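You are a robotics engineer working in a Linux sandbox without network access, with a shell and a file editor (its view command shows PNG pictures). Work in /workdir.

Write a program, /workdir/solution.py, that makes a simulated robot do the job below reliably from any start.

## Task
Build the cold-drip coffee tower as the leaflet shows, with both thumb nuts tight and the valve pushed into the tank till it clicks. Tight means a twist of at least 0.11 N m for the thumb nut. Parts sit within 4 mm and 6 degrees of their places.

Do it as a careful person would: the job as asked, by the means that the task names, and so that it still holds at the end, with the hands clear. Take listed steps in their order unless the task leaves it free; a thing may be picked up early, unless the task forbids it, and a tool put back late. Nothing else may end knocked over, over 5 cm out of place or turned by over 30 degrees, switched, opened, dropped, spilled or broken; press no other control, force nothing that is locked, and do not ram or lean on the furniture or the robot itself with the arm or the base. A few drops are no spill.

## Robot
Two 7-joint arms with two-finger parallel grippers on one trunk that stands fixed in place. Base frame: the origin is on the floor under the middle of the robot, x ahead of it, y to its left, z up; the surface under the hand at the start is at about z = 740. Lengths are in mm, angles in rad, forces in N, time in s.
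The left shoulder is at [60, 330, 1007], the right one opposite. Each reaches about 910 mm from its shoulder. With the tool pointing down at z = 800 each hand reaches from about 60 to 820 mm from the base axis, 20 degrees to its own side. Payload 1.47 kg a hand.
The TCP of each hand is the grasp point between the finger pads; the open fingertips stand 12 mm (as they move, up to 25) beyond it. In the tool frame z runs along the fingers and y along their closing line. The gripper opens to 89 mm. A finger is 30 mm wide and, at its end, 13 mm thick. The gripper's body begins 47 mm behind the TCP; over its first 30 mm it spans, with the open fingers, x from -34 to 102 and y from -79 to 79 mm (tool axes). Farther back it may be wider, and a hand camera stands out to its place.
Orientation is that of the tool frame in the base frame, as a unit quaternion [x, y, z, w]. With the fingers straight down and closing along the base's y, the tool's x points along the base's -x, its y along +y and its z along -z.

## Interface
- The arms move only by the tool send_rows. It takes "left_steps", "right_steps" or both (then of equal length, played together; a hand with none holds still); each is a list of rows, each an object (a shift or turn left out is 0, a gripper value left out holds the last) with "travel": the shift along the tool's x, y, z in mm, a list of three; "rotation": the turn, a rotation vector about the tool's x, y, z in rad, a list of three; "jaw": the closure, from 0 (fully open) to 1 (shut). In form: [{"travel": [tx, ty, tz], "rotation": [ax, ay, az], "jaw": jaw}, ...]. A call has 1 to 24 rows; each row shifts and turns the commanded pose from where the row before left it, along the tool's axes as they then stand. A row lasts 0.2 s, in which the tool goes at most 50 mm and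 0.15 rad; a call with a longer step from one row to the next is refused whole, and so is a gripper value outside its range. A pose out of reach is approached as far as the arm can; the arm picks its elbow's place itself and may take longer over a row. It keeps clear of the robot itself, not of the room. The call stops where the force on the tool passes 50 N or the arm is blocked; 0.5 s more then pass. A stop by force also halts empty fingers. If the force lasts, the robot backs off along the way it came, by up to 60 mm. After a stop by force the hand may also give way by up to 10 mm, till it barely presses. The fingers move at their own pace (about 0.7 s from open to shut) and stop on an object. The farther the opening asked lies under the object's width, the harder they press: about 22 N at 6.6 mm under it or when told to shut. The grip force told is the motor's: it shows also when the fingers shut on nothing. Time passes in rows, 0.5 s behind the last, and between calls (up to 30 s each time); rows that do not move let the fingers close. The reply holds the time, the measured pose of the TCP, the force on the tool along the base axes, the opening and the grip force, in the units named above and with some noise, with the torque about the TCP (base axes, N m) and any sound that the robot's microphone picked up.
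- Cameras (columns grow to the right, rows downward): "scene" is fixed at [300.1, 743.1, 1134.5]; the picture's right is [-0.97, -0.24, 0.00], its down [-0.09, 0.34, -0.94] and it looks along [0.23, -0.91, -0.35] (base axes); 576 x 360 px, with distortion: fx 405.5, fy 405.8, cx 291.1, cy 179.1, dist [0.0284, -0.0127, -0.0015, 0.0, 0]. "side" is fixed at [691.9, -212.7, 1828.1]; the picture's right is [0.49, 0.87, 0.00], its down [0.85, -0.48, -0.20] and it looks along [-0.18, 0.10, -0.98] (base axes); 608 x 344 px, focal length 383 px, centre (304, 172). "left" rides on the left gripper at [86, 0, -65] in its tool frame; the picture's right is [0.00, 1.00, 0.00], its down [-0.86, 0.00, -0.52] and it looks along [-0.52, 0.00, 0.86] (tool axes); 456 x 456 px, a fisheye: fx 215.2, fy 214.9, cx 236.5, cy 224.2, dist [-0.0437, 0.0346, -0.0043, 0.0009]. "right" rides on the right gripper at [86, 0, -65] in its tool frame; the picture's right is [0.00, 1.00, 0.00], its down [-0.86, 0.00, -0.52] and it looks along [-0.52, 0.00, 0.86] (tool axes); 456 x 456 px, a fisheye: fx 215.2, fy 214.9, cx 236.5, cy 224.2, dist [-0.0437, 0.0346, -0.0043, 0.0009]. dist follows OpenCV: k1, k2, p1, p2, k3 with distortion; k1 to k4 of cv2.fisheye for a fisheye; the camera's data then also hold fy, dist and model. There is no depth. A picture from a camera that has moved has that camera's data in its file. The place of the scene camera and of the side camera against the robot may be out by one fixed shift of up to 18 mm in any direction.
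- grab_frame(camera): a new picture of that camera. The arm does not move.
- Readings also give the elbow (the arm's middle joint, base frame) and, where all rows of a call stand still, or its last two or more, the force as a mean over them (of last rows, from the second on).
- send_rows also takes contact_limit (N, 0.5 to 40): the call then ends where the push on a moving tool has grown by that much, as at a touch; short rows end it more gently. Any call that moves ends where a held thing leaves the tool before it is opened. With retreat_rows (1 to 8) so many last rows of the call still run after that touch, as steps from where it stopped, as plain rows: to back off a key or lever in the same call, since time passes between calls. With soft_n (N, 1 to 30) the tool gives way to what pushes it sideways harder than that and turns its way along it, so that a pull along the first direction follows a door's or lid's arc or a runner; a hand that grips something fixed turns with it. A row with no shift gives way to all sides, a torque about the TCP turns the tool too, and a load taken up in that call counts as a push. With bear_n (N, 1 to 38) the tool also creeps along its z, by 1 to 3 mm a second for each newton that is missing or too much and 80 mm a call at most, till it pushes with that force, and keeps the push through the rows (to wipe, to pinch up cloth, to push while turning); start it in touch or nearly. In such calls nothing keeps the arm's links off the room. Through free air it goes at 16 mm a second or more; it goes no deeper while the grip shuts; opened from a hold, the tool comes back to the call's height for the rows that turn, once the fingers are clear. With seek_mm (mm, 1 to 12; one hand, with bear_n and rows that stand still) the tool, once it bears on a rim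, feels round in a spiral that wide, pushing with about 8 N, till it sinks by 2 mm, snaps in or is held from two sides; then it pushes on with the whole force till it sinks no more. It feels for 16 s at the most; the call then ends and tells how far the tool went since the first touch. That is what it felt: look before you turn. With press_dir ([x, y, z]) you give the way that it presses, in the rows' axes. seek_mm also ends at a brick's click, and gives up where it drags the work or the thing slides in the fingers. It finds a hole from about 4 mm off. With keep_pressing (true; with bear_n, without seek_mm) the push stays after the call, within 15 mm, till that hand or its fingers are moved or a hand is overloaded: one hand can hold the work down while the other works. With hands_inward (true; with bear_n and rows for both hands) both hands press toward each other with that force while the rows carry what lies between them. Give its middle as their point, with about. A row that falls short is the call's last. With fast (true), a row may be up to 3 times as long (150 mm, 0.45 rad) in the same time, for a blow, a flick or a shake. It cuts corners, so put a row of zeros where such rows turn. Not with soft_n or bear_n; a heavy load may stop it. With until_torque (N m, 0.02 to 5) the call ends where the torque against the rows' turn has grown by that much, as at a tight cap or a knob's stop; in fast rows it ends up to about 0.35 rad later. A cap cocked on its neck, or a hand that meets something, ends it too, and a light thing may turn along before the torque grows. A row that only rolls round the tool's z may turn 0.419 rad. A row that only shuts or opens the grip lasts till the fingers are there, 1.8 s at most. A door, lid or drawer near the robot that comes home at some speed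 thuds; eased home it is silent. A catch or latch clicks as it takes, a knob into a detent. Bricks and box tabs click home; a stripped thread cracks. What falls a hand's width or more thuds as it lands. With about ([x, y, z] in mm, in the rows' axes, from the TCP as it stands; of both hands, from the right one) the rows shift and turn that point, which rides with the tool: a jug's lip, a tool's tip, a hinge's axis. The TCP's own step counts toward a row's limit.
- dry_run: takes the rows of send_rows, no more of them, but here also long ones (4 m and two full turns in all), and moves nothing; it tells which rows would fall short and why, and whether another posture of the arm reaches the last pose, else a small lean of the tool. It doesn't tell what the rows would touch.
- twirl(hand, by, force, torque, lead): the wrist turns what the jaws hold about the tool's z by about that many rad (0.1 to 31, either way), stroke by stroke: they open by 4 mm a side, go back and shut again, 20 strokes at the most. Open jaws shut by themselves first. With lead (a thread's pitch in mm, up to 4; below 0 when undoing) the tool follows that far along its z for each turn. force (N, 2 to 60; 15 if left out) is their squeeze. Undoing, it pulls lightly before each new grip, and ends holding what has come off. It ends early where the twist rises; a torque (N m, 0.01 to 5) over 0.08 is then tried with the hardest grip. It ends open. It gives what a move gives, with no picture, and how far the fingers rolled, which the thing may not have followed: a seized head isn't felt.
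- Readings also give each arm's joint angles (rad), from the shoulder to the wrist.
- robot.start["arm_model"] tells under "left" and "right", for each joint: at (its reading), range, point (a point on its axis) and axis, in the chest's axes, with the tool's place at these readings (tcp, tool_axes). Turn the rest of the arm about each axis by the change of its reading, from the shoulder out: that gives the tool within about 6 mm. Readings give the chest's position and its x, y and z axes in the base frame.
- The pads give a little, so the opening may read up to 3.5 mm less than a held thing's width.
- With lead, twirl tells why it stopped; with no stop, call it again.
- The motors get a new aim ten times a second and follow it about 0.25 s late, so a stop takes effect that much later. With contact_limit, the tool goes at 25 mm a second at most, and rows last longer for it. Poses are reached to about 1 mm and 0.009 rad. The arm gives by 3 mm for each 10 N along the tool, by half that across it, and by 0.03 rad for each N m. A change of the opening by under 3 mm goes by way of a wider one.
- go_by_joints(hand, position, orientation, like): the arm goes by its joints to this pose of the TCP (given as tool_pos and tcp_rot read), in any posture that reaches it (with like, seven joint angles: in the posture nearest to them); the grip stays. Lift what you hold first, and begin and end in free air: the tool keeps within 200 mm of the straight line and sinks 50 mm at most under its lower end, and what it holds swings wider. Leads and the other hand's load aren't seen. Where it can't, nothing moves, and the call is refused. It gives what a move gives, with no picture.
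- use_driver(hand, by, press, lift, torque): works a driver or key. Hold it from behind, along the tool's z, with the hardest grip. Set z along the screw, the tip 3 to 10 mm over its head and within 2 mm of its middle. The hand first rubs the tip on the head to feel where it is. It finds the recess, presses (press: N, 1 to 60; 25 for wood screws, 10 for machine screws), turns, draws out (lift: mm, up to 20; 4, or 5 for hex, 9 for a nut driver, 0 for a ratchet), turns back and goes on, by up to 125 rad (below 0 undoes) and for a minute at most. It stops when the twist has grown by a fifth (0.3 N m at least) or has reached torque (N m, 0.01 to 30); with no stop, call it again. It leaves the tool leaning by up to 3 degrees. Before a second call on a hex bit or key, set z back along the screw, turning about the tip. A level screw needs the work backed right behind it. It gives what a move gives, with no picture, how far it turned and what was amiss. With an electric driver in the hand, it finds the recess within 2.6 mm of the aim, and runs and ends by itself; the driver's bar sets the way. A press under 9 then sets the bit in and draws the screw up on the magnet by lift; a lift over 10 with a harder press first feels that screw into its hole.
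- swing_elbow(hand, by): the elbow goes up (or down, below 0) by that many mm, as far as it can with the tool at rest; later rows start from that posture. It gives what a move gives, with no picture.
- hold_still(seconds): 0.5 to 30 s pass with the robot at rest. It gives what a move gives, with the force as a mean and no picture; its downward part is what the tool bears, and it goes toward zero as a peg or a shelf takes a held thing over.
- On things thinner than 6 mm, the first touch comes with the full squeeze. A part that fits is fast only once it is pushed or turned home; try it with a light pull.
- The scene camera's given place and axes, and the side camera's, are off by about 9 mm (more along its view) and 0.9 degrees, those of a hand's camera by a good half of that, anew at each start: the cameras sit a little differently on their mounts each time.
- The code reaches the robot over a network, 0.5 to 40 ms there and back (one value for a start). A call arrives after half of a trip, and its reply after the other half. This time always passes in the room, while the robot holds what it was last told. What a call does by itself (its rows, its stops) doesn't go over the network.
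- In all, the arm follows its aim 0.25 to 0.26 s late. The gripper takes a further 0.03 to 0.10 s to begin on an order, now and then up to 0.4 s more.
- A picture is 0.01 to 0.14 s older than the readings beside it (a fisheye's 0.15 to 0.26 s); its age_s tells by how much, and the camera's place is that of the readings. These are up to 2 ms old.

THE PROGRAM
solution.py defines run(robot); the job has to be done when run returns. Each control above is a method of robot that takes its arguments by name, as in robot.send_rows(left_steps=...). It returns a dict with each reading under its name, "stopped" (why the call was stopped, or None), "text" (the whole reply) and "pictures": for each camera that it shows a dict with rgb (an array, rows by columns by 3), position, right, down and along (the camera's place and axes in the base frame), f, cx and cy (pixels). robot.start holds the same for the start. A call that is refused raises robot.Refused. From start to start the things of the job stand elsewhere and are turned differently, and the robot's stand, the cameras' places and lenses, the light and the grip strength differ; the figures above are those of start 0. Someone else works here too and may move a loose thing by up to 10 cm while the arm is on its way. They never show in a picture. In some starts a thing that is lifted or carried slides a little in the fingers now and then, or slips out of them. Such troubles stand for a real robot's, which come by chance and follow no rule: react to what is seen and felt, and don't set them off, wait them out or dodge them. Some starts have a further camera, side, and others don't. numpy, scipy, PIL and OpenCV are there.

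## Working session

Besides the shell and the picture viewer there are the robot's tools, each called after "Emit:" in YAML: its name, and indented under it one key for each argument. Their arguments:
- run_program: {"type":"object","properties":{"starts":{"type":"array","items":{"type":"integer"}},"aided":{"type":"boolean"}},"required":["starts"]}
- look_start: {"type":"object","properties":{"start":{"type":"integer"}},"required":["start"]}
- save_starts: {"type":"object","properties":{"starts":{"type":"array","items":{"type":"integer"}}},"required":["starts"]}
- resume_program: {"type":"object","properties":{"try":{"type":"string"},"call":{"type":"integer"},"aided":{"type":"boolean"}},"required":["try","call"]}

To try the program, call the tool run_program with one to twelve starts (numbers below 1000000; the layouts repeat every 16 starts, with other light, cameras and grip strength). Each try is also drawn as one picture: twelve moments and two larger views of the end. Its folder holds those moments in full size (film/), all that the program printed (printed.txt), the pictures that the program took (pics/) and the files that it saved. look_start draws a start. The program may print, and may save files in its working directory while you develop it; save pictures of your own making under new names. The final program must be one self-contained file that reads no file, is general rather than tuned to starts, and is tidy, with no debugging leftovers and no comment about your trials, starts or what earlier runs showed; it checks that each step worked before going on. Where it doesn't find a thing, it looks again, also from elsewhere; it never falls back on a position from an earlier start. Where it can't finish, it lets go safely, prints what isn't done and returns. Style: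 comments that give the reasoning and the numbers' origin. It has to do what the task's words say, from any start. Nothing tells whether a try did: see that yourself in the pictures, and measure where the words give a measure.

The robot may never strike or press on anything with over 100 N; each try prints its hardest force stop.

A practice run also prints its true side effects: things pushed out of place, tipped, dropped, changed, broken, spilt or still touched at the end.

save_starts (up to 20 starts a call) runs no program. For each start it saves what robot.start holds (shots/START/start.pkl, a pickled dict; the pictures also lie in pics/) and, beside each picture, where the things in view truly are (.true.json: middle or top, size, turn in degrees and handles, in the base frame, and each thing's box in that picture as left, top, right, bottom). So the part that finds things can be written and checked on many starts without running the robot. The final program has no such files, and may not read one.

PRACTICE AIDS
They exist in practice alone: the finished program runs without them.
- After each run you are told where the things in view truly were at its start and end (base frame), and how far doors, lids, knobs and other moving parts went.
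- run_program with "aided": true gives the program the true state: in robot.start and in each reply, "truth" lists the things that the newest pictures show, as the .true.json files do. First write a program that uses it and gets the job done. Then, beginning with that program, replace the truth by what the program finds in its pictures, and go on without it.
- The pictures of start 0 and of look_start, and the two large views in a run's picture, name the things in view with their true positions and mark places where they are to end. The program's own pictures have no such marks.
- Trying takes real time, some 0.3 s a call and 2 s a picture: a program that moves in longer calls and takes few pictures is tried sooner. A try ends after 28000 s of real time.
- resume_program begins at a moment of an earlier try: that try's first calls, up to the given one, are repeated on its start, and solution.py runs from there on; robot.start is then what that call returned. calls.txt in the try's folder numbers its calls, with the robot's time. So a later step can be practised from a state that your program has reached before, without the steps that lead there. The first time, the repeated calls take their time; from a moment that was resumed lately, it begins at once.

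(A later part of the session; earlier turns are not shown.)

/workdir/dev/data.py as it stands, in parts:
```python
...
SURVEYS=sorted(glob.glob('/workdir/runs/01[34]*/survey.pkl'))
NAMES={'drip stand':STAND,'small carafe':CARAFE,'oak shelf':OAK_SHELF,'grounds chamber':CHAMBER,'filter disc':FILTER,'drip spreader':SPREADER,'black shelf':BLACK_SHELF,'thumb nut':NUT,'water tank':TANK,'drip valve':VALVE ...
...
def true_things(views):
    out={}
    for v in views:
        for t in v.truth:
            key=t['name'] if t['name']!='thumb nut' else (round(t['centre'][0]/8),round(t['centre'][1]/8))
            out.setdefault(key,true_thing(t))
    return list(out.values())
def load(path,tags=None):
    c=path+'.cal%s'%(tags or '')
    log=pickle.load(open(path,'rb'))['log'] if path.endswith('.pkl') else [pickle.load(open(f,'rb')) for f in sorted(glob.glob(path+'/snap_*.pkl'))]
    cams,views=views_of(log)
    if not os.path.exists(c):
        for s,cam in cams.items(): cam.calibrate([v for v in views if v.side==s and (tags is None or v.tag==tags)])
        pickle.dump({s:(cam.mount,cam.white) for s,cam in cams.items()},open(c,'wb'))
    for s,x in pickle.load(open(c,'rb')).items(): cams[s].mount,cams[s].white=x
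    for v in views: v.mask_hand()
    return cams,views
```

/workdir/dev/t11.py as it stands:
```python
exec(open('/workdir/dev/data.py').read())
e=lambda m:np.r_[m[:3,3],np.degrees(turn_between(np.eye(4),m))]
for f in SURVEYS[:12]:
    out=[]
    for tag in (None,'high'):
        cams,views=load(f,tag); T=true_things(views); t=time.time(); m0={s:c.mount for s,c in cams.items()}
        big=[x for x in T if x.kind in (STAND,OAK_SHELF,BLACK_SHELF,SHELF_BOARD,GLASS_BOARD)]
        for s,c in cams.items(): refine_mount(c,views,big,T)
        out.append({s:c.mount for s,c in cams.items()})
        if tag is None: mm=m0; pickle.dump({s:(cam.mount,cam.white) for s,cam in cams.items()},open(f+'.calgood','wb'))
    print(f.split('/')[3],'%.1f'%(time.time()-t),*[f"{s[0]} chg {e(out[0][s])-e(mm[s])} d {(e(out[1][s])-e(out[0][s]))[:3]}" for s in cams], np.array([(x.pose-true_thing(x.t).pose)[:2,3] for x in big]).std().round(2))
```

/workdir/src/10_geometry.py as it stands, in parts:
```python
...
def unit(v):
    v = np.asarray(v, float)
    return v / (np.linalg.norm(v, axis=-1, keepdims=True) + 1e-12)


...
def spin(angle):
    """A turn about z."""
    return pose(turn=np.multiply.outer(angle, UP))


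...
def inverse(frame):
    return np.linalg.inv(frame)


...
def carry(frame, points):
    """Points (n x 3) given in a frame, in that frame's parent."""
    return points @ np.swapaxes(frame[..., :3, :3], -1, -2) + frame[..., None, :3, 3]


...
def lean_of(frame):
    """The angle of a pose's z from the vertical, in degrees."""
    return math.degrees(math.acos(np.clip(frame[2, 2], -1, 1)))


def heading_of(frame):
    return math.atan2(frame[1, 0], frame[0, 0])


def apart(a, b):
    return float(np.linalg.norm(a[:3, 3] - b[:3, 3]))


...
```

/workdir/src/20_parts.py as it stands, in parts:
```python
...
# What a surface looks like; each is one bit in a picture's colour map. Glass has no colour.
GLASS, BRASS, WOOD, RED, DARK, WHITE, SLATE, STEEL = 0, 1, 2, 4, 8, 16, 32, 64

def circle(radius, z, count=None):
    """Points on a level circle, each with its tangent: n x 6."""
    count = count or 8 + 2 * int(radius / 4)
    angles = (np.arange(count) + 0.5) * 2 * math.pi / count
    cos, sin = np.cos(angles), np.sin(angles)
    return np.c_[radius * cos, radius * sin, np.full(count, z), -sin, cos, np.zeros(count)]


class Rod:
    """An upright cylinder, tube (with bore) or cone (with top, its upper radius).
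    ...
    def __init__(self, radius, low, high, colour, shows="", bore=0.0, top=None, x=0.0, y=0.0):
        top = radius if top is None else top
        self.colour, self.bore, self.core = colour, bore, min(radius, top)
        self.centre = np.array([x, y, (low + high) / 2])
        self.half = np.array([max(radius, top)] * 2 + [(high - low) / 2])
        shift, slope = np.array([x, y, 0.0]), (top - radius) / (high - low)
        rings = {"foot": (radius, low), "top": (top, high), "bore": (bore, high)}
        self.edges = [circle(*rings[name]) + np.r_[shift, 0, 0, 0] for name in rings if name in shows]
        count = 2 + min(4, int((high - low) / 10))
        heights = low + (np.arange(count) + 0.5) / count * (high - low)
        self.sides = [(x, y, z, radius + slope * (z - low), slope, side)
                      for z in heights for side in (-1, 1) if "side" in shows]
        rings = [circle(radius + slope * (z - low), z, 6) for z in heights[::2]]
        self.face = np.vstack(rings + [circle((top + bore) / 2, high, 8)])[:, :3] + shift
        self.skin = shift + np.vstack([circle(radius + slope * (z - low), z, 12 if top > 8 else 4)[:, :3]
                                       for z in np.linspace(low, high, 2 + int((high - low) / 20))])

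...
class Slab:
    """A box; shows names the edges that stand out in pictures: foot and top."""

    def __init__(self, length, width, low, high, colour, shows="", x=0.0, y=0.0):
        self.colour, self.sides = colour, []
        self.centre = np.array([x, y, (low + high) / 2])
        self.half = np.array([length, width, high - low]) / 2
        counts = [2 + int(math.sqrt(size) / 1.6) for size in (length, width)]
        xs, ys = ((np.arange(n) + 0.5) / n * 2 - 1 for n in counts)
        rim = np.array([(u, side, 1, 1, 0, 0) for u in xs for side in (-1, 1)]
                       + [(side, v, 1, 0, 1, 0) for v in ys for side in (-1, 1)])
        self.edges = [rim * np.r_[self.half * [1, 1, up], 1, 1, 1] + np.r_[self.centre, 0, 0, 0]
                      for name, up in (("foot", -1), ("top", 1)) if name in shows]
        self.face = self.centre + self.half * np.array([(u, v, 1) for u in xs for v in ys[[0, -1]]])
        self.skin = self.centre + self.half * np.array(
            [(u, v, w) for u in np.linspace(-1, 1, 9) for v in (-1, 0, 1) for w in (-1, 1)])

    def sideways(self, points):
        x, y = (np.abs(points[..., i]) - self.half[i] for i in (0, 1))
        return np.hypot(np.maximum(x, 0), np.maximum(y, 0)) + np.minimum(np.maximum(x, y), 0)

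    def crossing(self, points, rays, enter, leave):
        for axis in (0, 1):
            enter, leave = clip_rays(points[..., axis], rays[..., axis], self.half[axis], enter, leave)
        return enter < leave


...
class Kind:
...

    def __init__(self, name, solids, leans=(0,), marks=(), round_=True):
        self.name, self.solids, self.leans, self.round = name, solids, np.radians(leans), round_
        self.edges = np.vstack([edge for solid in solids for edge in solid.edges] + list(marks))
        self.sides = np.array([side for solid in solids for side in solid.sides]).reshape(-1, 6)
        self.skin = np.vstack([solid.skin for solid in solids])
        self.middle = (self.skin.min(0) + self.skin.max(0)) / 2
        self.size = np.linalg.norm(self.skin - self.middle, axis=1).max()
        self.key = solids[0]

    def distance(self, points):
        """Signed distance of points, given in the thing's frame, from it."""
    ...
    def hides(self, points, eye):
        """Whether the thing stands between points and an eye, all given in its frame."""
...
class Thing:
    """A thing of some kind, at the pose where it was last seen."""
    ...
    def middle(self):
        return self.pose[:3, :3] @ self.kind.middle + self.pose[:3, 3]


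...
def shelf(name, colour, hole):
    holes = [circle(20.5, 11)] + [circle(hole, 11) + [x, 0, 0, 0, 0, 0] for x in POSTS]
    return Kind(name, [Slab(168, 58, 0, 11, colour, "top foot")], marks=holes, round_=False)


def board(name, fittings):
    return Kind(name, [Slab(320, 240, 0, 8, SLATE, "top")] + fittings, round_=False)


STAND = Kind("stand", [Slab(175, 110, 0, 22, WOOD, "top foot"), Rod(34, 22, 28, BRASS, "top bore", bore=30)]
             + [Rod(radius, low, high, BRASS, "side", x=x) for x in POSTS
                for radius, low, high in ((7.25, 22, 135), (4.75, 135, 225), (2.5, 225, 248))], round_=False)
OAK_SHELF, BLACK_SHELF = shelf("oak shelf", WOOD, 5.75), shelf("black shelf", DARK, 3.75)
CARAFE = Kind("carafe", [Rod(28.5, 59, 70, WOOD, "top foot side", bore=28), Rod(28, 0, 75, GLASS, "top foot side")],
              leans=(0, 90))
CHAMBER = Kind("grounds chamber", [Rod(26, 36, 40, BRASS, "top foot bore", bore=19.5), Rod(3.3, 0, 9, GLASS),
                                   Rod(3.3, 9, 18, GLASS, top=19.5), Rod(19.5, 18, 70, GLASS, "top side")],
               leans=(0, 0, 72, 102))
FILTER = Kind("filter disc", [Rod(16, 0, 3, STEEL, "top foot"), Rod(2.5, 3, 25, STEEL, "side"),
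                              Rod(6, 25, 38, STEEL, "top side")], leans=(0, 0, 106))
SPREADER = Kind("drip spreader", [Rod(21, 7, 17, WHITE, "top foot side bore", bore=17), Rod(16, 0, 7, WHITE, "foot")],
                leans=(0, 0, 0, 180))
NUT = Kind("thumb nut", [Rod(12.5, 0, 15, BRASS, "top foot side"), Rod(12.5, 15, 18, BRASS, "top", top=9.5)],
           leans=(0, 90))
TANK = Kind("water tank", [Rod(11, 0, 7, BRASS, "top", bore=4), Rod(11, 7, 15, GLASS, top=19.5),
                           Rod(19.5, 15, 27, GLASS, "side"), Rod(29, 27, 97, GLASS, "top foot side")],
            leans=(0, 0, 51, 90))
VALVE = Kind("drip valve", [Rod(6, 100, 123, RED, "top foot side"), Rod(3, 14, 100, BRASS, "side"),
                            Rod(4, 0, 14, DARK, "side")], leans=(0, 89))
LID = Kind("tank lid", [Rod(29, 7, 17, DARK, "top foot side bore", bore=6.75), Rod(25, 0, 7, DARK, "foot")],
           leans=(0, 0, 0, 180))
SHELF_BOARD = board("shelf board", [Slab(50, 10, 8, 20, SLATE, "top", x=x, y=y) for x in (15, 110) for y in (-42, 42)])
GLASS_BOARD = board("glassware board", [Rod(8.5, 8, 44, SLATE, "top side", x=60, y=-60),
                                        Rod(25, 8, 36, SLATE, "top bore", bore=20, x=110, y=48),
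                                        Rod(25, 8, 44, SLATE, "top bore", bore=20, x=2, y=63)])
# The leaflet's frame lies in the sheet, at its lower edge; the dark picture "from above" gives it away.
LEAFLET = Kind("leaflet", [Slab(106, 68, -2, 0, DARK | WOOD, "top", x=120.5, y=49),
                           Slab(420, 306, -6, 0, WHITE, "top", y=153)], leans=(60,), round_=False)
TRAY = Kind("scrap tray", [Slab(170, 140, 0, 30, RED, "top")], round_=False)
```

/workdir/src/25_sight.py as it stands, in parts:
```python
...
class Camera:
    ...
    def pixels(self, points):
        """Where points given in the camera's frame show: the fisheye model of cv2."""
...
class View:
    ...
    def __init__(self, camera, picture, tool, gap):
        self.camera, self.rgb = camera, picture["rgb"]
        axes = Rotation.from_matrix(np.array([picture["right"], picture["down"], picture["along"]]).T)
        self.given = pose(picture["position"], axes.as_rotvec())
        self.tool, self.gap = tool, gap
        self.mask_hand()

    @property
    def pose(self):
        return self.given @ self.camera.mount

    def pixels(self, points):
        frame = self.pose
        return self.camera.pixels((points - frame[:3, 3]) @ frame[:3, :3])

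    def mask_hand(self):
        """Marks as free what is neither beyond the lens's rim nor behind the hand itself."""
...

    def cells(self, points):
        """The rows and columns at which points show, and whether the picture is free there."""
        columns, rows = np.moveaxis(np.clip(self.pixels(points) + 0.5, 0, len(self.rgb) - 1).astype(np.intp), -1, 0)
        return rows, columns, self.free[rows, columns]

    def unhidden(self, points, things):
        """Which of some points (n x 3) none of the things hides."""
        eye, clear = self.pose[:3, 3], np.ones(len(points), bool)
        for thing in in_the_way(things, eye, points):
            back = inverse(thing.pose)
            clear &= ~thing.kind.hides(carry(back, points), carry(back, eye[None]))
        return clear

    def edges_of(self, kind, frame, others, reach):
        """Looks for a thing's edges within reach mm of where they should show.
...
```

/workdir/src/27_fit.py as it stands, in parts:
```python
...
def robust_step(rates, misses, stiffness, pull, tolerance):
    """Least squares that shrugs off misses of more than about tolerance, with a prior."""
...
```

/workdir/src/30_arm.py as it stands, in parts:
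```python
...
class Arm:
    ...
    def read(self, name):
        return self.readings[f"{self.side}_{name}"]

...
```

```bash
cd /workdir; python - <<'E'
s=open('dev/data.py').read()
s=s.replace("        for t in v.truth:\n","        for t in v.truth:\n            if t['name'] not in NAMES: continue\n")
s=s.replace("def load(path,tags=None):","def load(path,tags='good'):\n    if tags=='good' and not os.path.exists(path+'.calgood'): tags=None")
open('dev/data.py','w').write(s)
E
python dev/t11.py
```

```text
013_start16 3.0 l chg [-0.48 -0.18 -1.95 -0.08  0.06  0.01] d [ 0.24 -0.02 -0.01] r chg [-0.01  0.43 -0.98  0.01  0.    0.03] d [ 0.    0.02 -0.02] 0.63
013_start17 2.9 l chg [-0.31  0.37 -2.23 -0.12  0.02  0.04] d [ 0.   -0.01 -0.02] r chg [ 0.31  0.2  -0.66 -0.05 -0.06  0.02] d [ 0.04 -0.03  0.03] 0.39
013_start18 2.5 l chg [-0.25  0.24 -1.54 -0.06  0.03 -0.03] d [-0.07 -0.07 -0.  ] r chg [-0.21  0.36 -1.38 -0.05  0.05 -0.03] d [ 0.   -0.01  0.01] 0.59
013_start19 2.6 l chg [-0.8  -0.33 -2.02 -0.14  0.1  -0.02] d [-0.03  0.05  0.  ] r chg [-0.12  0.78 -0.94  0.01  0.04 -0.07] d [-0.01  0.   -0.07] 0.44
013_start20 2.6 l chg [-0.33 -0.28 -1.69 -0.15  0.03  0.06] d [ 0.06 -0.05 -0.09] r chg [ 0.08  0.23 -1.38 -0.05 -0.01  0.05] d [-0.07 -0.01 -0.03] 0.45
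013_start21 2.6 l chg [-0.26  0.49 -1.79 -0.09  0.04  0.04] d [-0.04 -0.07  0.02] r chg [ 0.21  0.64 -1.59 -0.04  0.   -0.02] d [-0.07  0.2  -0.08] 1.04
013_start22 2.7 l chg [-0.54  0.21 -1.43 -0.07  0.09 -0.08] d [ 0.17 -0.07 -0.  ] r chg [-0.06  0.5  -1.03 -0.02 -0.    0.02] d [ 0.07 -0.04  0.01] 0.71
013_start23 2.6 l chg [-0.01  0.31 -1.54 -0.08 -0.01  0.01] d [-0.02  0.03 -0.02] r chg [-0.01 -0.11 -1.21 -0.07 -0.01  0.06] d [ 0.05 -0.03 -0.03] 0.32
013_start24 2.6 l chg [-0.21 -0.27 -2.01 -0.13  0.03  0.01] d [ 0.09  0.02 -0.02] r chg [ 0.26  0.39 -1.06 -0.   -0.05  0.  ] d [0.04 0.01 0.03] 0.67
013_start25 2.6 l chg [-0.04  0.51 -2.52 -0.09 -0.    0.03] d [ 0.2   0.01 -0.08] r chg [ 0.14  0.73 -1.75 -0.02 -0.02  0.04] d [ 0.04 -0.02 -0.02] 0.66
013_start26 2.9 l chg [-0.29  0.1  -1.7  -0.11  0.05  0.01] d [ 0.02 -0.01 -0.02] r chg [ 0.06  0.29 -0.83 -0.02 -0.02  0.04] d [-0.   -0.01  0.03] 0.3
013_start27 2.5 l chg [-0.21 -0.31 -1.74 -0.1   0.02  0.01] d [ 0.1   0.03 -0.03] r chg [-0.24  0.5  -1.77 -0.    0.04 -0.  ] d [ 0.04 -0.03 -0.04] 0.6
```

```bash
cd /workdir; cat > dev/t12.py <<'E'
exec(open('/workdir/dev/data.py').read())
from collections import defaultdict
G=defaultdict(list); N=defaultdict(int)
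tag=None if sys.argv[1]=='epi' else 'good'
for f in SURVEYS[:12]:
    cams,views=load(f,tag); T=true_things(views)
    for th in T:
        if th.t['tilt']>1 or (th.kind is TANK and '20' in f): continue
        k=th.kind; rest=[x for x in T if x is not th and x.t['tilt']<1]
        for v in views:
            if np.linalg.norm(v.pose[:3,3]-th.middle)>(300 if k.size<100 else 420): continue
            p,n,m,s=v.edges_of(k,th.pose,rest,2.0)
            l=carry(inverse(th.pose),p); n=n@th.pose[:3,:3]
            for a,b,c,d in zip(l,n,m,s):
                best=None
                for i,so in enumerate(k.solids):
                    q=a-so.centre
                    if isinstance(so,Rod):
                        r=np.hypot(*q[:2]); rad=np.r_[q[:2]/r,0]
                        if abs(abs(q[2])-so.half[2])<.01 and (r<so.half[0]+.01) and (r>so.core-.01 or abs(r-so.bore)<.01): best=(i,'r%.1f z%.1f'%(r,a[2]))
                        elif abs(q[2])<so.half[2] and abs(r-so.half[0])<.01: best=(i,'side r%.1f'%r)
                    else:
                        for ax in (0,1):
                            if abs(abs(q[ax])-so.half[ax])<.01 and abs(abs(q[2])-so.half[2])<.01 and abs(q[1-ax])<so.half[1-ax]: best=(i,'xy'[ax]+'%.1f z%.1f'%(so.half[ax],a[2])); rad=np.eye(3)[ax]*np.sign(q[ax])
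                    if best: break
                if best is None:
                    c0=min((-66,0,66),key=lambda x:abs(a[0]-x)); q=np.r_[a[0]-c0,a[1],0]; rad=unit(q); best=(9,'hole %.1f'%np.linalg.norm(q))
                G[k.name,best[1]].append((b@rad*d,b[2]*d,c*d))
last=None
for (kn,g),rows in sorted(G.items()):
    rows=np.array(rows); x=robust_step(rows[:,:2],rows[:,2],np.diag([.1,1e4 if 'side' in g else 1]),np.zeros(2),.6); e=rows[:,2]-rows[:,:2]@x
    print(('\n'+kn+': ' if kn!=last else '')+f'[{g} n{len(rows)} dr{x[0]:+.1f} dz{x[1]:+.1f} in{np.mean(abs(e)<.5):.2f}]',end=' '); last=kn
E
python dev/t12.py epi
```

```text
black shelf: [hole 20.5 n744 dr+0.1 dz-0.4 in0.61] [hole 3.7 n339 dr-0.4 dz-0.3 in0.63] [hole 3.8 n322 dr-0.2 dz-0.3 in0.62] [x84.0 z0.0 n202 dr-0.2 dz-0.4 in0.46] [x84.0 z11.0 n473 dr-0.0 dz-0.7 in0.58] [y29.0 z0.0 n320 dr-0.2 dz+0.4 in0.58] [y29.0 z11.0 n819 dr-0.0 dz-0.2 in0.69] 
carafe: [r28.0 z0.0 n939 dr-0.2 dz+0.6 in0.53] [r28.0 z75.0 n898 dr-0.1 dz+0.1 in0.55] [r28.5 z59.0 n936 dr-0.3 dz-0.3 in0.68] [r28.5 z70.0 n913 dr-0.2 dz-1.3 in0.57] [side r28.0 n473 dr-0.1 dz+0.0 in0.64] [side r28.5 n227 dr-0.3 dz+0.0 in0.52] 
drip spreader: [r16.0 z0.0 n51 dr-0.5 dz-0.7 in0.51] [r17.0 z17.0 n347 dr-0.8 dz+0.7 in0.32] [r21.0 z17.0 n465 dr+0.1 dz-0.5 in0.64] [r21.0 z7.0 n222 dr-0.2 dz-0.6 in0.55] [side r21.0 n150 dr-0.0 dz+0.0 in0.68] 
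drip valve: [r6.0 z100.0 n324 dr-0.4 dz-0.1 in0.32] [r6.0 z123.0 n402 dr-0.6 dz-0.5 in0.42] [side r3.0 n576 dr-0.2 dz+0.0 in0.72] [side r6.0 n370 dr-0.2 dz+0.0 in0.62] 
filter disc: [r16.0 z0.0 n454 dr-0.2 dz+1.3 in0.56] [r16.0 z3.0 n676 dr-0.0 dz+0.8 in0.75] [r6.0 z38.0 n467 dr-0.4 dz-0.5 in0.60] [side r2.5 n217 dr+0.0 dz+0.0 in0.73] [side r6.0 n279 dr-0.2 dz+0.0 in0.58] 
glassware board: [r20.0 z36.0 n2217 dr+0.1 dz-0.3 in0.43] [r20.0 z44.0 n2446 dr+0.2 dz-0.0 in0.35] [r25.0 z36.0 n2435 dr-0.3 dz+0.1 in0.38] [r25.0 z44.0 n2645 dr-0.4 dz-0.2 in0.41] [r8.5 z44.0 n1256 dr-0.1 dz-0.7 in0.56] [side r8.5 n1241 dr+0.0 dz+0.0 in0.67] [x160.0 z8.0 n2491 dr+0.1 dz-1.6 in0.69] [y120.0 z8.0 n3114 dr-0.0 dz-1.2 in0.68] 
grounds chamber: [r19.5 z40.0 n842 dr+0.3 dz-0.2 in0.62] [r19.5 z70.0 n814 dr+0.1 dz+0.0 in0.53] [r26.0 z36.0 n551 dr-0.0 dz+0.2 in0.61] [r26.0 z40.0 n1045 dr+0.1 dz-0.3 in0.64] [side r19.5 n454 dr+0.2 dz+0.0 in0.61] 
leaflet: [x210.0 z-0.0 n220 dr+0.3 dz+0.7 in0.57] [x210.0 z0.0 n622 dr+0.4 dz+0.7 in0.62] [x53.0 z-0.0 n473 dr+0.9 dz+1.5 in0.61] [x53.0 z0.0 n638 dr+0.8 dz+1.5 in0.63] [y153.0 z-0.0 n351 dr-0.7 dz+0.2 in0.64] [y153.0 z0.0 n1003 dr-0.5 dz-0.1 in0.52] [y34.0 z-0.0 n551 dr-0.0 dz+1.0 in0.69] [y34.0 z0.0 n734 dr+0.5 dz+1.2 in0.72] 
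oak shelf: [hole 20.5 n1199 dr-0.0 dz-0.5 in0.65] [hole 5.7 n323 dr-0.4 dz-0.4 in0.65] [hole 5.8 n983 dr-0.3 dz-0.3 in0.61] [x84.0 z0.0 n272 dr-0.4 dz-0.4 in0.47] [x84.0 z11.0 n777 dr-0.1 dz-0.4 in0.70] [y29.0 z0.0 n604 dr-0.3 dz-0.0 in0.63] [y29.0 z11.0 n1315 dr-0.1 dz-0.3 in0.66] 
scrap tray: [x85.0 z30.0 n282 dr-0.6 dz-1.6 in0.63] [y70.0 z30.0 n411 dr+0.0 dz-0.8 in0.57] 
shelf board: [x160.0 z8.0 n2239 dr-0.2 dz-1.8 in0.71] [y120.0 z8.0 n3129 dr-0.1 dz-1.6 in0.64] 
stand: [r30.0 z28.0 n4236 dr+0.2 dz-0.7 in0.59] [r34.0 z28.0 n4589 dr+0.0 dz+0.9 in0.66] [side r2.5 n1072 dr+0.1 dz+0.0 in0.57] [side r4.7 n1231 dr-0.0 dz+0.0 in0.65] [side r4.8 n1133 dr+0.1 dz+0.0 in0.68] [side r7.2 n1911 dr-0.1 dz+0.0 in0.75] [side r7.3 n2153 dr-0.0 dz+0.0 in0.72] [x87.5 z0.0 n1167 dr-0.5 dz-0.4 in0.54] [x87.5 z22.0 n2866 dr-0.4 dz-1.2 in0.66] [y55.0 z0.0 n1731 dr-0.6 dz-0.8 in0.55] [y55.0 z22.0 n3792 dr-0.4 dz-1.1 in0.65] 
tank lid: [r25.0 z0.0 n68 dr+0.8 dz-0.1 in0.72] [r29.0 z17.0 n647 dr-0.5 dz-0.1 in0.44] [r29.0 z7.0 n308 dr-0.1 dz-0.9 in0.53] [r6.7 z17.0 n129 dr-0.3 dz-0.7 in0.52] [r6.8 z17.0 n177 dr-0.5 dz-0.9 in0.53] [side r29.0 n177 dr-0.1 dz+0.0 in0.48] 
thumb nut: [r12.5 z0.0 n435 dr-0.0 dz-0.4 in0.65] [r12.5 z15.0 n777 dr-0.1 dz-0.7 in0.65] [r9.5 z18.0 n675 dr-0.2 dz-0.4 in0.55] [side r12.5 n331 dr-0.0 dz+0.0 in0.74] 
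water tank: [r11.0 z7.0 n593 dr+0.0 dz-0.0 in0.47] [r29.0 z27.0 n1111 dr+0.0 dz+0.2 in0.63] [r29.0 z97.0 n944 dr-0.1 dz+0.1 in0.60] [side r19.5 n309 dr+0.0 dz+0.0 in0.69] [side r29.0 n557 dr-0.0 dz+0.0 in0.68] 
```

```bash
cd /workdir; python - <<'E'
s=open('/workdir/src/20_parts.py').read()
s=s.replace('''    """A box; shows names the edges that stand out in pictures: foot and top."""

    def __init__(self, length, width, low, high, colour, shows="", x=0.0, y=0.0):''','''    """A box; shows names the edges that stand out in pictures: foot and top.

    Where its edges are rounded off, the top ones show lower by bevel.
    """

    def __init__(self, length, width, low, high, colour, shows="", bevel=0.0, x=0.0, y=0.0):''')
s=s.replace('''        self.edges = [rim * np.r_[self.half * [1, 1, up], 1, 1, 1] + np.r_[self.centre, 0, 0, 0]
                      for name, up in (("foot", -1), ("top", 1)) if name in shows]''','''        self.edges = [rim * [length / 2, width / 2, z, 1, 1, 1] + [x, y, 0, 0, 0, 0]
                      for name, z in (("foot", low), ("top", high - bevel)) if name in shows]''')
s=s.replace('Slab(320, 240, 0, 8, SLATE, "top")','Slab(320, 240, 0, 8, SLATE, "top", bevel=1.3)')
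s=s.replace('[Slab(175, 110, 0, 22, WOOD, "top foot"), Rod(34, 22, 28, BRASS, "top bore", bore=30)]','[Slab(174.2, 109.2, 0, 22, WOOD, "top foot", bevel=0.8),\n                       Rod(34, 22, 28, BRASS, "top bore", bore=30)]')
s=s.replace('Rod(28.5, 59, 70, WOOD, "top foot side", bore=28)','Rod(28.3, 59, 69, WOOD, "top foot", bore=28)')
s=s.replace('Rod(21, 7, 17, WHITE, "top foot side bore", bore=17)','Rod(21, 7, 17, WHITE, "top foot side")')
s=s.replace('Rod(6, 100, 123, RED, "top foot side"), Rod(3, 14,','Rod(5.8, 100, 123, RED, "top side"), Rod(2.9, 14,')
s=s.replace('Rod(16, 0, 3, STEEL, "top foot")','Rod(16, 0, 4, STEEL, "top")').replace("Rod(2.5, 3, 25","Rod(2.5, 4, 25").replace("Rod(6, 25, 38","Rod(5.8, 25, 38")
s=s.replace('Slab(106, 68, -2, 0,','Slab(107.5, 68, -2, 1,')
open('/workdir/src/20_parts.py','w').write(s)
E
python dev/t11.py | cut -c1-150 | head -4
cat > dev/t13.py <<'E'
exec(open('/workdir/dev/data.py').read())
from collections import defaultdict
G=defaultdict(list)
for f in SURVEYS[:12]:
    cams,views=load(f); T=true_things(views)
    for th in T:
        if th.t['tilt']>1 or (th.kind is TANK and '20' in f): continue
        for i,so in enumerate(th.kind.solids[:3]):
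            p=carry(th.pose,so.face)
            for v in views:
                if np.linalg.norm(v.pose[:3,3]-th.middle)>480: continue
                r,c,ok=v.cells(p); ok&=v.unhidden(p,[x for x in T if x.t['tilt']<1]); G[th.kind.name,i,so.colour].append(v.rgb[r[ok],c[ok]]/v.camera.white)
    p=np.mgrid[420:760:20,-500:400:20,740:741].reshape(3,-1).T
    for v in views:
        r,c,ok=v.cells(p); ok&=v.unhidden(p,T); G['table',0,0].append(v.rgb[r[ok],c[ok]]/v.camera.white)
for k,x in sorted(G.items()):
    x=np.vstack(x)+1e-3; q=lambda a:np.percentile(a,[5,25,50,75,95])
    print('%-28s'%str(k),'R',q(x[:,0]),'G/R',q(x[:,1]/x[:,0]),'B/R',q(x[:,2]/x[:,0]))
E
python dev/t13.py
```

```text
013_start16 4.0 l chg [-0.63 -0.26 -1.5  -0.08  0.08  0.03] d [ 0.26 -0.01  0.02] r chg [-0.03  0.37 -0.51  0.03  0.01  0.04] d [-0.03  0.02 -0.05] 0.
013_start17 3.5 l chg [-0.33  0.43 -1.49 -0.08  0.03  0.02] d [-0.01 -0.13 -0.02] r chg [ 0.2  -0.03  0.19 -0.04 -0.04  0.04] d [ 0.01  0.17 -0.46] 0.
013_start18 3.2 l chg [-0.32  0.19 -1.01 -0.05  0.04 -0.  ] d [-0.07 -0.01  0.04] r chg [-0.28  0.05 -0.61 -0.06  0.07 -0.05] d [-0.05 -0.01 -0.05] 0.
013_start19 3.9 l chg [-0.95 -0.32 -1.54 -0.12  0.13 -0.01] d [-0.03  0.02  0.02] r chg [-0.11  0.64 -0.45  0.01  0.04 -0.06] d [ 0.02 -0.04 -0.16] 0.
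('black shelf', 0, 8)        R [0.24 0.29 0.33 0.38 0.45] G/R [0.94 0.96 0.97 0.99 1.01] B/R [0.91 0.95 0.97 1.   1.04]
('carafe', 0, 2)             R [0.35 0.46 0.54 0.6  0.75] G/R [0.76 0.97 1.01 1.03 1.06] B/R [0.55 0.92 1.   1.04 1.1 ]
('carafe', 1, 0)             R [0.46 0.54 0.59 0.64 0.76] G/R [0.97 1.04 1.06 1.07 1.1 ] B/R [0.94 1.04 1.07 1.1  1.14]
('drip spreader', 0, 16)     R [0.43 0.57 0.72 0.85 0.99] G/R [0.99 1.   1.   1.01 1.02] B/R [0.96 0.99 1.01 1.02 1.05]
('drip spreader', 1, 16)     R [0.24 0.33 0.41 0.46 0.56] G/R [0.99 1.   1.01 1.02 1.06] B/R [0.95 0.98 1.   1.04 1.07]
('drip valve', 0, 4)         R [0.5  0.63 0.72 0.81 0.9 ] G/R [0.33 0.37 0.48 0.66 0.86] B/R [0.28 0.33 0.44 0.62 0.86]
('drip valve', 1, 1)         R [0.35 0.4  0.45 0.51 0.67] G/R [0.81 0.87 0.92 0.96 1.  ] B/R [0.37 0.59 0.74 0.85 0.97]Traceback (most recent call last):
  File "/workdir/dev/t13.py", line 18, in <module>
    print('%-28s'%str(k),'R',q(x[:,0]),'G/R',q(x[:,1]/x[:,0]),'B/R',q(x[:,2]/x[:,0]))
                             ~^^^^^^^^
  File "/workdir/dev/t13.py", line 17, in <lambda>
    x=np.vstack(x)+1e-3; q=lambda a:np.percentile(a,[5,25,50,75,95])
                                    ~~~~~~~~~~~~~^^^^^^^^^^^^^^^^^^^
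    return _quantile_unchecked(
        a, q, axis, out, overwrite_input, method, keepdims, weights)
    return _ureduce(a,
                    func=_quantile_ureduce_func,
    ...<5 lines>...
                    overwrite_input=overwrite_input,
                    method=method)
    r = func(a, **kwargs)
    result = _quantile(arr,
                       quantiles=q,
    ...<2 lines>...
                       out=out,
                       weights=wgt)
    slices_having_nans = np.isnan(arr[-1, ...])
                                  ~~~^^^^^^^^^
IndexError: index -1 is out of bounds for axis 0 with size 0
```

```bash
cd /workdir; python - <<'E'
s=open('/workdir/src/20_parts.py').read()
s=s.replace('''        rings = [circle(radius + slope * (z - low), z, 6) for z in heights[::2]]
        self.face = np.vstack(rings + [circle((top + bore) / 2, high, 8)])[:, :3] + shift
''','''        # Spots on the surface, each with its normal; faces under 5 mm wide blur into their neighbours.
        around = circle(1, 0, 10)[:, :3]
        spots = [np.c_[around * (radius + top) / 2 + self.centre, around]] * (high - low > 5)
        spots += [np.c_[around * (end + bore) / 2 + shift + z * UP, 0 * around + up * UP]
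                  for end, z, up in ((top, high, 1), (radius, low, -1)) if end - bore > 3]
        self.spots = np.vstack(spots)
''')
s=s.replace('''        self.face = self.centre + self.half * np.array([(u, v, 1) for u in xs for v in ys[[0, -1]]])
''','''        self.spots = np.array([(*self.centre + self.half * (u, v, 1), *UP) for u in xs for v in ys[[0, -1]]])
''')
open('/workdir/src/20_parts.py','w').write(s)
s=open('/workdir/dev/t13.py').read()
s=s.replace("p=carry(th.pose,so.face)","p=carry(th.pose,so.spots[:,:3]); n=so.spots[:,3:]@th.pose[:3,:3].T").replace("r,c,ok=v.cells(p); ok&=v.unhidden(p,[x","r,c,ok=v.cells(p); ok&=np.sum(unit(v.pose[:3,3]-p)*n,1)>.35; ok&=v.unhidden(p,[x")
s=s.replace("    x=np.vstack(x)+1e-3;","    if len(np.vstack(x))==0 or (k[2]==0 and k[0]!='table'): continue\n    x=np.vstack(x)+1e-3;")
open('/workdir/dev/t13.py','w').write(s)
E
python dev/t13.py
```

```text
('black shelf', 0, 8)        R [0.24 0.29 0.33 0.38 0.45] G/R [0.94 0.96 0.97 0.99 1.01] B/R [0.91 0.95 0.97 1.   1.04]
('carafe', 0, 2)             R [0.28 0.33 0.37 0.43 0.51] G/R [0.61 0.63 0.67 0.75 0.9 ] B/R [0.34 0.38 0.42 0.55 0.82]
('drip spreader', 0, 16)     R [0.45 0.58 0.72 0.85 0.98] G/R [0.99 1.   1.   1.01 1.02] B/R [0.96 0.99 1.   1.01 1.03]
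('drip spreader', 1, 16)     R [0.26 0.36 0.42 0.52 0.56] G/R [0.99 1.   1.   1.02 1.04] B/R [0.98 0.98 1.01 1.03 1.05]
('drip valve', 0, 4)         R [0.53 0.67 0.75 0.83 0.91] G/R [0.32 0.35 0.39 0.46 0.61] B/R [0.27 0.31 0.35 0.44 0.58]
('drip valve', 1, 1)         R [0.35 0.39 0.42 0.45 0.59] G/R [0.81 0.84 0.88 0.91 0.96] B/R [0.33 0.46 0.61 0.7  0.87]
('filter disc', 0, 64)       R [0.42 0.53 0.59 0.66 0.79] G/R [1.   1.01 1.02 1.02 1.04] B/R [1.   1.03 1.04 1.05 1.07]
('filter disc', 1, 64)       R [0.35 0.41 0.45 0.48 0.55] G/R [0.99 1.   1.02 1.03 1.05] B/R [0.95 1.   1.02 1.04 1.06]
('filter disc', 2, 64)       R [0.44 0.62 0.72 0.82 1.41] G/R [0.99 1.   1.01 1.02 1.04] B/R [0.96 0.99 1.01 1.04 1.08]
('glassware board', 0, 32)   R [0.42 0.5  0.55 0.61 0.67] G/R [1.04 1.06 1.07 1.07 1.09] B/R [1.09 1.13 1.14 1.15 1.17]
('glassware board', 1, 32)   R [0.18 0.25 0.31 0.36 0.45] G/R [0.85 0.95 1.   1.05 1.08] B/R [0.53 0.82 0.98 1.1  1.17]
('glassware board', 2, 32)   R [0.22 0.36 0.49 0.56 0.67] G/R [1.03 1.05 1.06 1.07 1.1 ] B/R [1.07 1.12 1.14 1.16 1.2 ]
('grounds chamber', 0, 1)    R [0.55 0.62 0.69 0.89 1.43] G/R [0.78 0.81 0.85 0.94 1.01] B/R [0.32 0.41 0.51 0.76 0.93]
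('leaflet', 0, 10)           R [0.35 0.4  0.43 0.46 0.5 ] G/R [0.71 0.72 0.74 0.75 0.82] B/R [0.48 0.51 0.53 0.55 0.68]
('leaflet', 1, 16)           R [0.57 0.77 0.88 0.97 1.06] G/R [0.92 0.98 0.99 1.   1.01] B/R [0.85 0.96 0.98 0.99 1.01]
('oak shelf', 0, 2)          R [0.55 0.64 0.71 0.78 0.87] G/R [0.73 0.74 0.76 0.78 0.8 ] B/R [0.51 0.54 0.58 0.62 0.66]
('scrap tray', 0, 4)         R [0.52 0.67 0.79 0.98 1.08] G/R [0.21 0.27 0.35 0.38 0.45] B/R [0.16 0.23 0.31 0.35 0.43]
('shelf board', 0, 32)       R [0.49 0.57 0.62 0.67 0.73] G/R [1.03 1.05 1.06 1.07 1.08] B/R [1.09 1.12 1.14 1.15 1.17]
('stand', 0, 2)              R [0.56 0.65 0.71 0.77 0.86] G/R [0.72 0.74 0.76 0.78 0.8 ] B/R [0.49 0.52 0.57 0.62 0.67]
('stand', 1, 1)              R [0.35 0.53 0.67 0.89 1.29] G/R [0.54 0.7  0.77 0.8  0.88] B/R [0.04 0.28 0.37 0.43 0.54]
('stand', 2, 1)              R [0.47 0.55 0.59 0.64 0.72] G/R [0.62 0.7  0.74 0.77 0.84] B/R [0.13 0.23 0.28 0.36 0.57]
('table', 0, 0)              R [0.57 0.81 0.94 1.03 1.12] G/R [0.98 1.   1.   1.01 1.02] B/R [0.95 0.99 1.   1.01 1.03]
('tank lid', 0, 8)           R [0.1  0.25 0.31 0.37 0.43] G/R [0.96 1.   1.02 1.04 1.08] B/R [0.96 1.03 1.08 1.11 1.15]
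('tank lid', 1, 8)           R [0.04 0.05 0.08 0.13 0.24] G/R [0.89 0.97 1.05 1.15 1.44] B/R [0.79 0.95 1.08 1.3  1.86]
('thumb nut', 0, 1)          R [0.25 0.3  0.36 0.44 0.57] G/R [0.76 0.78 0.8  0.83 0.9 ] B/R [0.23 0.29 0.35 0.44 0.67]
('thumb nut', 1, 1)          R [0.69 0.87 1.04 1.3  1.63] G/R [0.77 0.78 0.8  0.82 0.88] B/R [0.28 0.32 0.35 0.38 0.47]
('water tank', 0, 1)         R [0.24 0.51 0.61 0.69 0.86] G/R [0.79 0.95 1.   1.03 1.05] B/R [0.42 0.76 0.92 0.97 1.04]
```

```bash
cd /workdir; python - <<'E'
s=open('/workdir/src/20_parts.py').read()
s=s.replace("GLASS, BRASS, WOOD, RED, DARK, WHITE, SLATE, STEEL = 0, 1, 2, 4, 8, 16, 32, 64","GLASS, BRASS, WOOD, RED, DARK, SLATE, PALE, PAPER = 0, 1, 2, 4, 8, 16, 32, 64")
s=s.replace('Slab(420, 306, -6, 0, WHITE','Slab(420, 306, -6, 0, PAPER').replace("WHITE","PALE").replace("STEEL","PALE")
open('/workdir/src/20_parts.py','w').write(s)
s=open('/workdir/src/25_sight.py').read()
s=s.replace('''        self.mask_hand()

''','''        self.mask_hand()
        self.colours = self.grain = None

''',1)
s=s.replace('''    def cells(self, points):''','''    def develop(self):
        """Works out the maps of colours and of edge directions, once the camera is calibrated."""
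        self.mask_hand()
        picture = cv2.GaussianBlur(self.rgb.astype(np.float32), None, 0.7) / self.camera.white.astype(np.float32)
        # Edges are kept as doubled angles, so that their sign is of no account; from 4 % a pixel on they count alike.
        dx, dy = (cv2.Sobel(np.log(picture + 0.08), -1, *order, scale=1 / 8) for order in ((1, 0), (0, 1)))
        xx, yy, xy = (cv2.GaussianBlur(product.mean(2), None, 0.6) for product in (dx * dx, dy * dy, dx * dy))
        self.grain = (127 * np.dstack([yy - xx, -2 * xy]) / (xx + yy + 0.04 ** 2)[..., None]).astype(np.int8)
        red, green, blue = np.moveaxis(picture + 1e-3, 2, 0)
        # In units of the table's colour the hue is about 0.3 for brass, 0.57 for wood and 0.95 for red.
        warmth, hue = 1 - blue / red, (red - green) / np.maximum(red - blue, 1e-3)
        plain = (red > 0.42) & (np.abs(warmth) < 0.1)
        self.colours = (BRASS * ((warmth > 0.15) & (hue < 0.46)) + RED * ((warmth > 0.3) & (hue > 0.76))
                        + WOOD * ((warmth > 0.22) & (np.abs(hue - 0.61) < 0.15))
                        + DARK * ((red < 0.43) & (warmth < 0.15)) + SLATE * ((red > 0.33) & (warmth < -0.08))
                        + PAPER * plain + PALE * (plain & (cv2.blur(xx + yy, (3, 3)) > 0.03 ** 2))).astype(np.uint8)

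    def cells(self, points):''',1)
open('/workdir/src/25_sight.py','w').write(s)
s=open('/workdir/dev/data.py').read()
s=s.replace("for v in views: v.mask_hand()","for v in views: v.develop()")
open('/workdir/dev/data.py','w').write(s)
E
cat > src/28_find.py <<'E'


def likeness(kind, poses, views, others=()):
    """How well a kind would match some views at each of some poses: (by its edges, by its colour).

    Both are 1 at the best, and about 0 on bare table or in clutter.
    """
    totals = np.zeros((4, len(poses)))
    turns = np.swapaxes(poses[:, :3, :3], 1, 2)
    spots, normals = kind.key.spots[:, :3], kind.key.spots[:, 3:]
    for view in views:
        eyes = (view.pose[:3, 3] - poses[:, :3, 3])[:, None] @ poses[:, :3, :3]
        outline, shown = kind.outline(eyes)
        count = outline.shape[1]
        local = np.hstack([outline[..., :3], np.broadcast_to(spots, (len(poses),) + spots.shape)])
        points = carry(poses, local)
        rows, columns, seen = view.cells(points)
        seen &= np.hstack([shown, np.sum(unit(eyes - spots) * normals, -1) > 0.3]) & ~kind.hides(local, eyes)
        if others:
            seen &= view.unhidden(points.reshape(-1, 3), others).reshape(seen.shape)
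        ahead = points[:, :count] + outline[..., 3:] @ turns
        u, v = np.moveaxis(view.pixels(ahead) - view.pixels(points[:, :count]), -1, 0)
        grain = view.grain[rows[:, :count], columns[:, :count]]
        along = (grain[..., 0] * (u * u - v * v) + grain[..., 1] * 2 * u * v) / (127 * (u * u + v * v) + 1e-6)
        coloured = view.colours[rows[:, count:], columns[:, count:]] & kind.key.colour > 0
        totals += [(along * seen[:, :count]).sum(1), seen[:, :count].sum(1),
                   (coloured & seen[:, count:]).sum(1), seen[:, count:].sum(1)]
    # A pose of which little can be seen must not win on a few lucky points.
    return totals[0] / (totals[1] + 0.3 * count), totals[2] / (totals[3] + 0.2 * len(spots))


def best_views(views, place, others, most):
    """The nearest views in which a place can be seen."""
    open_ = [view for view in views if view.cells(place[None])[2][0] and view.unhidden(place[None], others)[0]]
    return sorted(open_, key=lambda view: np.linalg.norm(view.pose[:3, 3] - place))[:most]


def at_rest(kind, leans, headings, floors):
    """Poses in which a kind stands or lies on floors of some heights, with its key over the origin."""
    poses = spin(headings) @ pose(turn=np.multiply.outer(leans, [1.0, 0, 0]))
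    poses[:, :2, 3] = -carry(poses, kind.key.centre[None])[:, 0, :2]
    poses[:, 2, 3] = floors - carry(poses, kind.skin)[..., 2].min(1)
    return poses


def hints(kind, views, others, area):
    """Places in an area (least and greatest x, y) where the views agree on the colour of a kind's key."""
    step, size = 4, math.sqrt(kind.key.half[0] * kind.key.half[1])
    grid = np.mgrid[area[0]:area[2]:step, area[1]:area[3]:step, 0:1].reshape(3, -1).T
    shape, best, heights = (len(np.arange(area[0], area[2], step)), -1), 0, 0
    rests = at_rest(kind, np.unique(kind.leans), 0.0, kind.floors[0])
    for z in np.unique(np.round(carry(rests, kind.key.centre[None])[:, 0, 2] / 8) * 8 + 4):
        points, votes, weights = grid + z * UP, 0, 1e-5
        for view in views:
            rows, columns, free = view.cells(points)
            weight = free / np.sum((points - view.pose[:3, 3]) ** 2, axis=1)
            votes, weights = votes + weight * (view.colours[rows, columns] & kind.key.colour > 0), weights + weight
        share = (votes / weights) ** 2
        for other in others:
            near = np.linalg.norm(points - other.middle, axis=1) < other.kind.size + 10
            share[near] *= other.kind.distance(carry(inverse(other.pose), points[near] + 6 * UP)) > 4
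        share = cv2.GaussianBlur(share.reshape(shape), None, min(0.75 * size, 60) / step).ravel()
        best, heights = np.maximum(best, share), np.where(share > best, z, heights)
    peaks = np.flatnonzero((best == cv2.dilate(best.reshape(shape), np.ones((7, 7))).ravel()) & (best > 1e-3))
    return (grid + heights[:, None] * UP)[peaks[np.argsort(-best[peaks])]]


def breed(kind, poses, views, spread, rounds):
    """Improves on some poses by keeping the likeliest and scattering new ones round them, ever closer."""
    random = np.random.default_rng(rounds)
    for spread in np.geomspace(spread, 0.6, rounds + 1):
        edges, colour = np.hstack([likeness(kind, poses[i:i + 400], views) for i in range(0, len(poses), 400)])
        best = poses[np.argsort(-edges - 0.4 * colour)[:14]]
        parents = best[random.integers(0, len(best), 160)]
        shifts, turns = random.normal(0, spread / 2, (2, len(parents), 3))
        flat = 1.0 if kind.round else 0.15
        middles = carry(parents, kind.middle[None])[:, 0]
        moves = pose(middles + shifts * [1, 1, min(flat, 0.6)], turns * [flat, flat, 1] / kind.size) @ pose(-middles)
        poses = np.vstack([best, moves @ parents])
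    return best[0]


def try_at(kind, place, views, others):
    """The likeliest pose of a kind whose key lies near a place, in any way that it can rest."""
    views = best_views(views, place + 8 * UP, others, 7)
    if len(views) < 2:
        return None, 0.0
    random, count = np.random.default_rng(1), 1400 if kind.round else 700
    # A small thing may also rest aslant, on the edge of a board.
    leans = random.choice(kind.leans, count) + kind.round * random.normal(0, 0.2, count) * (random.random(count) < 0.3)
    poses = at_rest(kind, leans, random.uniform(0, 2 * math.pi, count), random.choice(kind.floors, count))
    spread = 2.5 + 0.12 * kind.key.half[0]
    poses[:, :2, 3] += place[:2] + random.normal(0, spread, (count, 2))
    frame = breed(kind, poses, views, spread, 3 if kind.round else 6)
    rivals = [frame] if kind.round or kind is LEAFLET else [frame, frame @ spin(math.pi)]
    things = [fit(Thing(kind, frame), views, others) for frame in rivals]
    return max(((thing, certainty(thing, views, others)) for thing in things), key=lambda pair: pair[1])


def certainty(thing, views, others):
    edges, colour = likeness(thing.kind, thing.pose[None], views, [other for other in others if other is not thing])
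    thing.parts = edges[0], colour[0]
    return float(edges[0] + 0.4 * colour[0])
E
python - <<'E'
s=open('/workdir/src/20_parts.py').read()
s=s.replace("leans=(0,), marks=(), round_=True):","leans=(0,), floors=(0, 8), marks=(), round_=True):")
s=s.replace("        self.edges = np.vstack([edge for","        self.floors = TABLE + np.array(floors)\n        self.edges = np.vstack([edge for")
s=s.replace("marks=holes, round_=False","floors=(20, 20, 8, 0), marks=holes, round_=False")
s=s.replace("+ fittings, round_=False","+ fittings, floors=(0,), round_=False").replace("(2.5, 225, 248))], round_=False","(2.5, 225, 248))],\n             floors=(0,), round_=False")
s=s.replace("leans=(60,), round_=False","leans=(60,), floors=(-3,), round_=False").replace('RED, "top")], round_=False','RED, "top")], floors=(0,), round_=False')
open('/workdir/src/20_parts.py','w').write(s)
E
cat > dev/t14.py <<'E'
exec(open('/workdir/dev/data.py').read())
def err(th,T):
    c=[x for x in T if x.kind is th.kind]; 
    if not c: return 999,0,None
    if th.kind.round:
        # truth gives the middle of the bounding box
        p=carry(th.pose,th.kind.skin); m=th.middle
        t=min(c,key=lambda x:np.linalg.norm(m-x.t['centre'])); return np.linalg.norm(m-t.t['centre']),lean_of(th.pose)-t.t['tilt'],t
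    t=c[0]; d=np.degrees(heading_of(th.pose)-heading_of(t.pose)); per=360 if th.kind in(GLASS_BOARD,LEAFLET) else 180
    return apart(th.pose,t.pose),(d+per/2)%per-per/2,t
if __name__=='__main__':
  for i in map(int,sys.argv[1:]):
    f=SURVEYS[i]; cams,views=load(f); T=true_things(views); found=[]; print('==',f.split('/')[3])
    for k in (STAND,OAK_SHELF,LEAFLET,BLACK_SHELF,GLASS_BOARD,SHELF_BOARD,TRAY,VALVE,NUT,NUT,CHAMBER,CARAFE,TANK,LID,SPREADER,FILTER):
        t0=time.time(); H=hints(k,views,found,(240,-720,960,640)); t1=time.time(); res=[]
        for h in H[:3]:
            th,c=try_at(k,h,views,found)
            if th: res.append((c,th))
        print('%-16s'%k.name,'%.1f %.1f'%(t1-t0,time.time()-t1),*['| e%.2f c%.2f d%.1f a%.0f'%(*th.parts,*err(th,T)[:2]) for c,th in res])
        if res: found.append(max(res,key=lambda x:x[0])[1])
E
export OMP_NUM_THREADS=1 OPENBLAS_NUM_THREADS=1; python dev/t14.py 0 > /tmp/a & python dev/t14.py 3 >/tmp/b; wait; cat /tmp/a /tmp/b
```

```text
== 013_start16
stand            0.2 7.6 | e0.44 c0.96 d1.3 a0 | e0.08 c0.49 d259.7 a-5 | e0.07 c0.44 d271.3 a-5
oak shelf        0.2 2.9 | e0.00 c0.00 d257.8 a4 | e0.36 c0.97 d0.5 a-1 | e0.36 c0.97 d0.6 a-1
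leaflet          0.3 2.1 | e0.09 c0.94 d193.9 a176 | e0.09 c0.78 d188.2 a176 | e0.05 c0.83 d546.6 a-42
black shelf      0.2 2.1 | e0.29 c0.84 d0.5 a-1 | e0.05 c0.82 d430.8 a-16 | e0.09 c0.75 d476.4 a3
glassware board  0.2 3.6 | e0.28 c0.93 d1.7 a-0 | e0.05 c0.72 d519.1 a-3 | e0.11 c0.02 d1084.5 a17
shelf board      0.2 3.8 | e0.11 c0.92 d516.1 a5 | e0.08 c0.66 d78.1 a-1 | e0.19 c0.05 d632.3 a90
scrap tray       0.2 0.5 | e0.19 c0.97 d1.9 a0
drip valve       0.4 1.2 | e0.27 c0.92 d7.6 a8 | e0.10 c0.58 d800.4 a22
thumb nut        0.4 2.4 | e0.30 c0.65 d0.3 a1 | e0.25 c0.89 d0.7 a-0 | e0.13 c0.63 d437.8 a20
thumb nut        0.3 2.5 | e0.30 c0.65 d0.3 a1 | e0.13 c0.63 d437.8 a20 | e0.07 c0.55 d737.4 a-61
grounds chamber  0.5 2.0 | e0.08 c0.49 d366.1 a23 | e0.19 c0.58 d354.3 a69 | e0.05 c0.32 d736.7 a73
carafe           0.3 1.6 | e0.27 c0.88 d433.6 a114 | e0.18 c0.80 d525.7 a120 | e0.09 c0.89 d173.2 a91
water tank       0.5 1.8 | e0.07 c0.33 d444.4 a15 | e0.04 c0.87 d428.3 a50 | e0.09 c0.59 d129.6 a57
tank lid         0.4 1.3 | e0.37 c0.93 d0.6 a4 | e0.06 c0.78 d221.3 a21
drip spreader    0.3 1.7 | e0.28 c0.79 d1.7 a0 | e0.08 c0.72 d651.4 a10 | e0.01 c0.78 d871.8 a172
filter disc      0.3 1.5 | e-0.01 c0.00 d127.3 a4 | e0.11 c0.86 d618.8 a114 | e0.07 c0.84 d821.0 a100
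== 013_start19
stand            0.2 6.6 | e0.35 c0.97 d1.2 a-0 | e0.07 c0.49 d281.9 a33 | e0.09 c0.50 d323.2 a30
oak shelf        0.3 2.4 | e0.29 c0.00 d285.3 a-33 | e0.33 c0.97 d1.3 a-1 | e0.29 c0.97 d1.3 a-0
leaflet          0.2 2.5 | e0.12 c0.93 d224.8 a-178 | e0.09 c0.91 d209.1 a177 | e0.13 c0.63 d264.7 a146
black shelf      0.2 2.7 | e0.32 c0.96 d1.4 a-1 | e0.04 c0.78 d402.5 a-44 | e0.07 c0.49 d514.4 a62
glassware board  0.2 3.8 | e0.27 c0.88 d1.9 a1 | e0.10 c0.71 d549.3 a-179 | e0.11 c0.03 d1078.5 a16
shelf board      0.2 2.8 | e0.09 c0.85 d548.6 a-1 | e0.08 c0.71 d47.2 a-1 | e0.11 c0.07 d522.1 a-69
scrap tray       0.3 0.7 | e0.28 c0.96 d2.1 a0
drip valve       0.5 1.6 | e0.09 c0.93 d822.1 a19 | e0.25 c0.92 d6.7 a8
thumb nut        0.3 1.7 | e0.27 c0.90 d6.4 a144 | e0.19 c0.92 d1.8 a19 | e0.12 c0.70 d380.7 a19
thumb nut        0.5 1.7 | e0.19 c0.92 d1.8 a19 | e0.23 c0.93 d3.9 a140 | e0.12 c0.70 d380.7 a19
grounds chamber  0.5 2.1 | e0.28 c0.93 d1.1 a3 | e0.08 c0.42 d184.6 a123 | e0.05 c0.20 d369.4 a94
carafe           0.3 2.3 | e0.11 c0.92 d200.5 a96 | e0.03 c0.72 d260.9 a75 | e0.03 c0.87 d305.0 a90
water tank       0.7 1.8 | e0.05 c0.93 d562.6 a50 | e0.07 c0.84 d533.1 a49 | e0.09 c0.61 d197.5 a91
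tank lid         0.3 0.9 | e0.31 c0.90 d1.1 a4 | e0.13 c0.48 d113.3 a23
drip spreader    0.4 1.7 | e0.10 c0.77 d1003.6 a-11 | e0.03 c0.77 d831.5 a127 | e0.30 c0.69 d6.6 a-10
filter disc      0.3 1.4 | e0.05 c0.87 d844.8 a35 | e0.21 c0.76 d1.8 a8 | e0.14 c0.81 d957.1 a38
```

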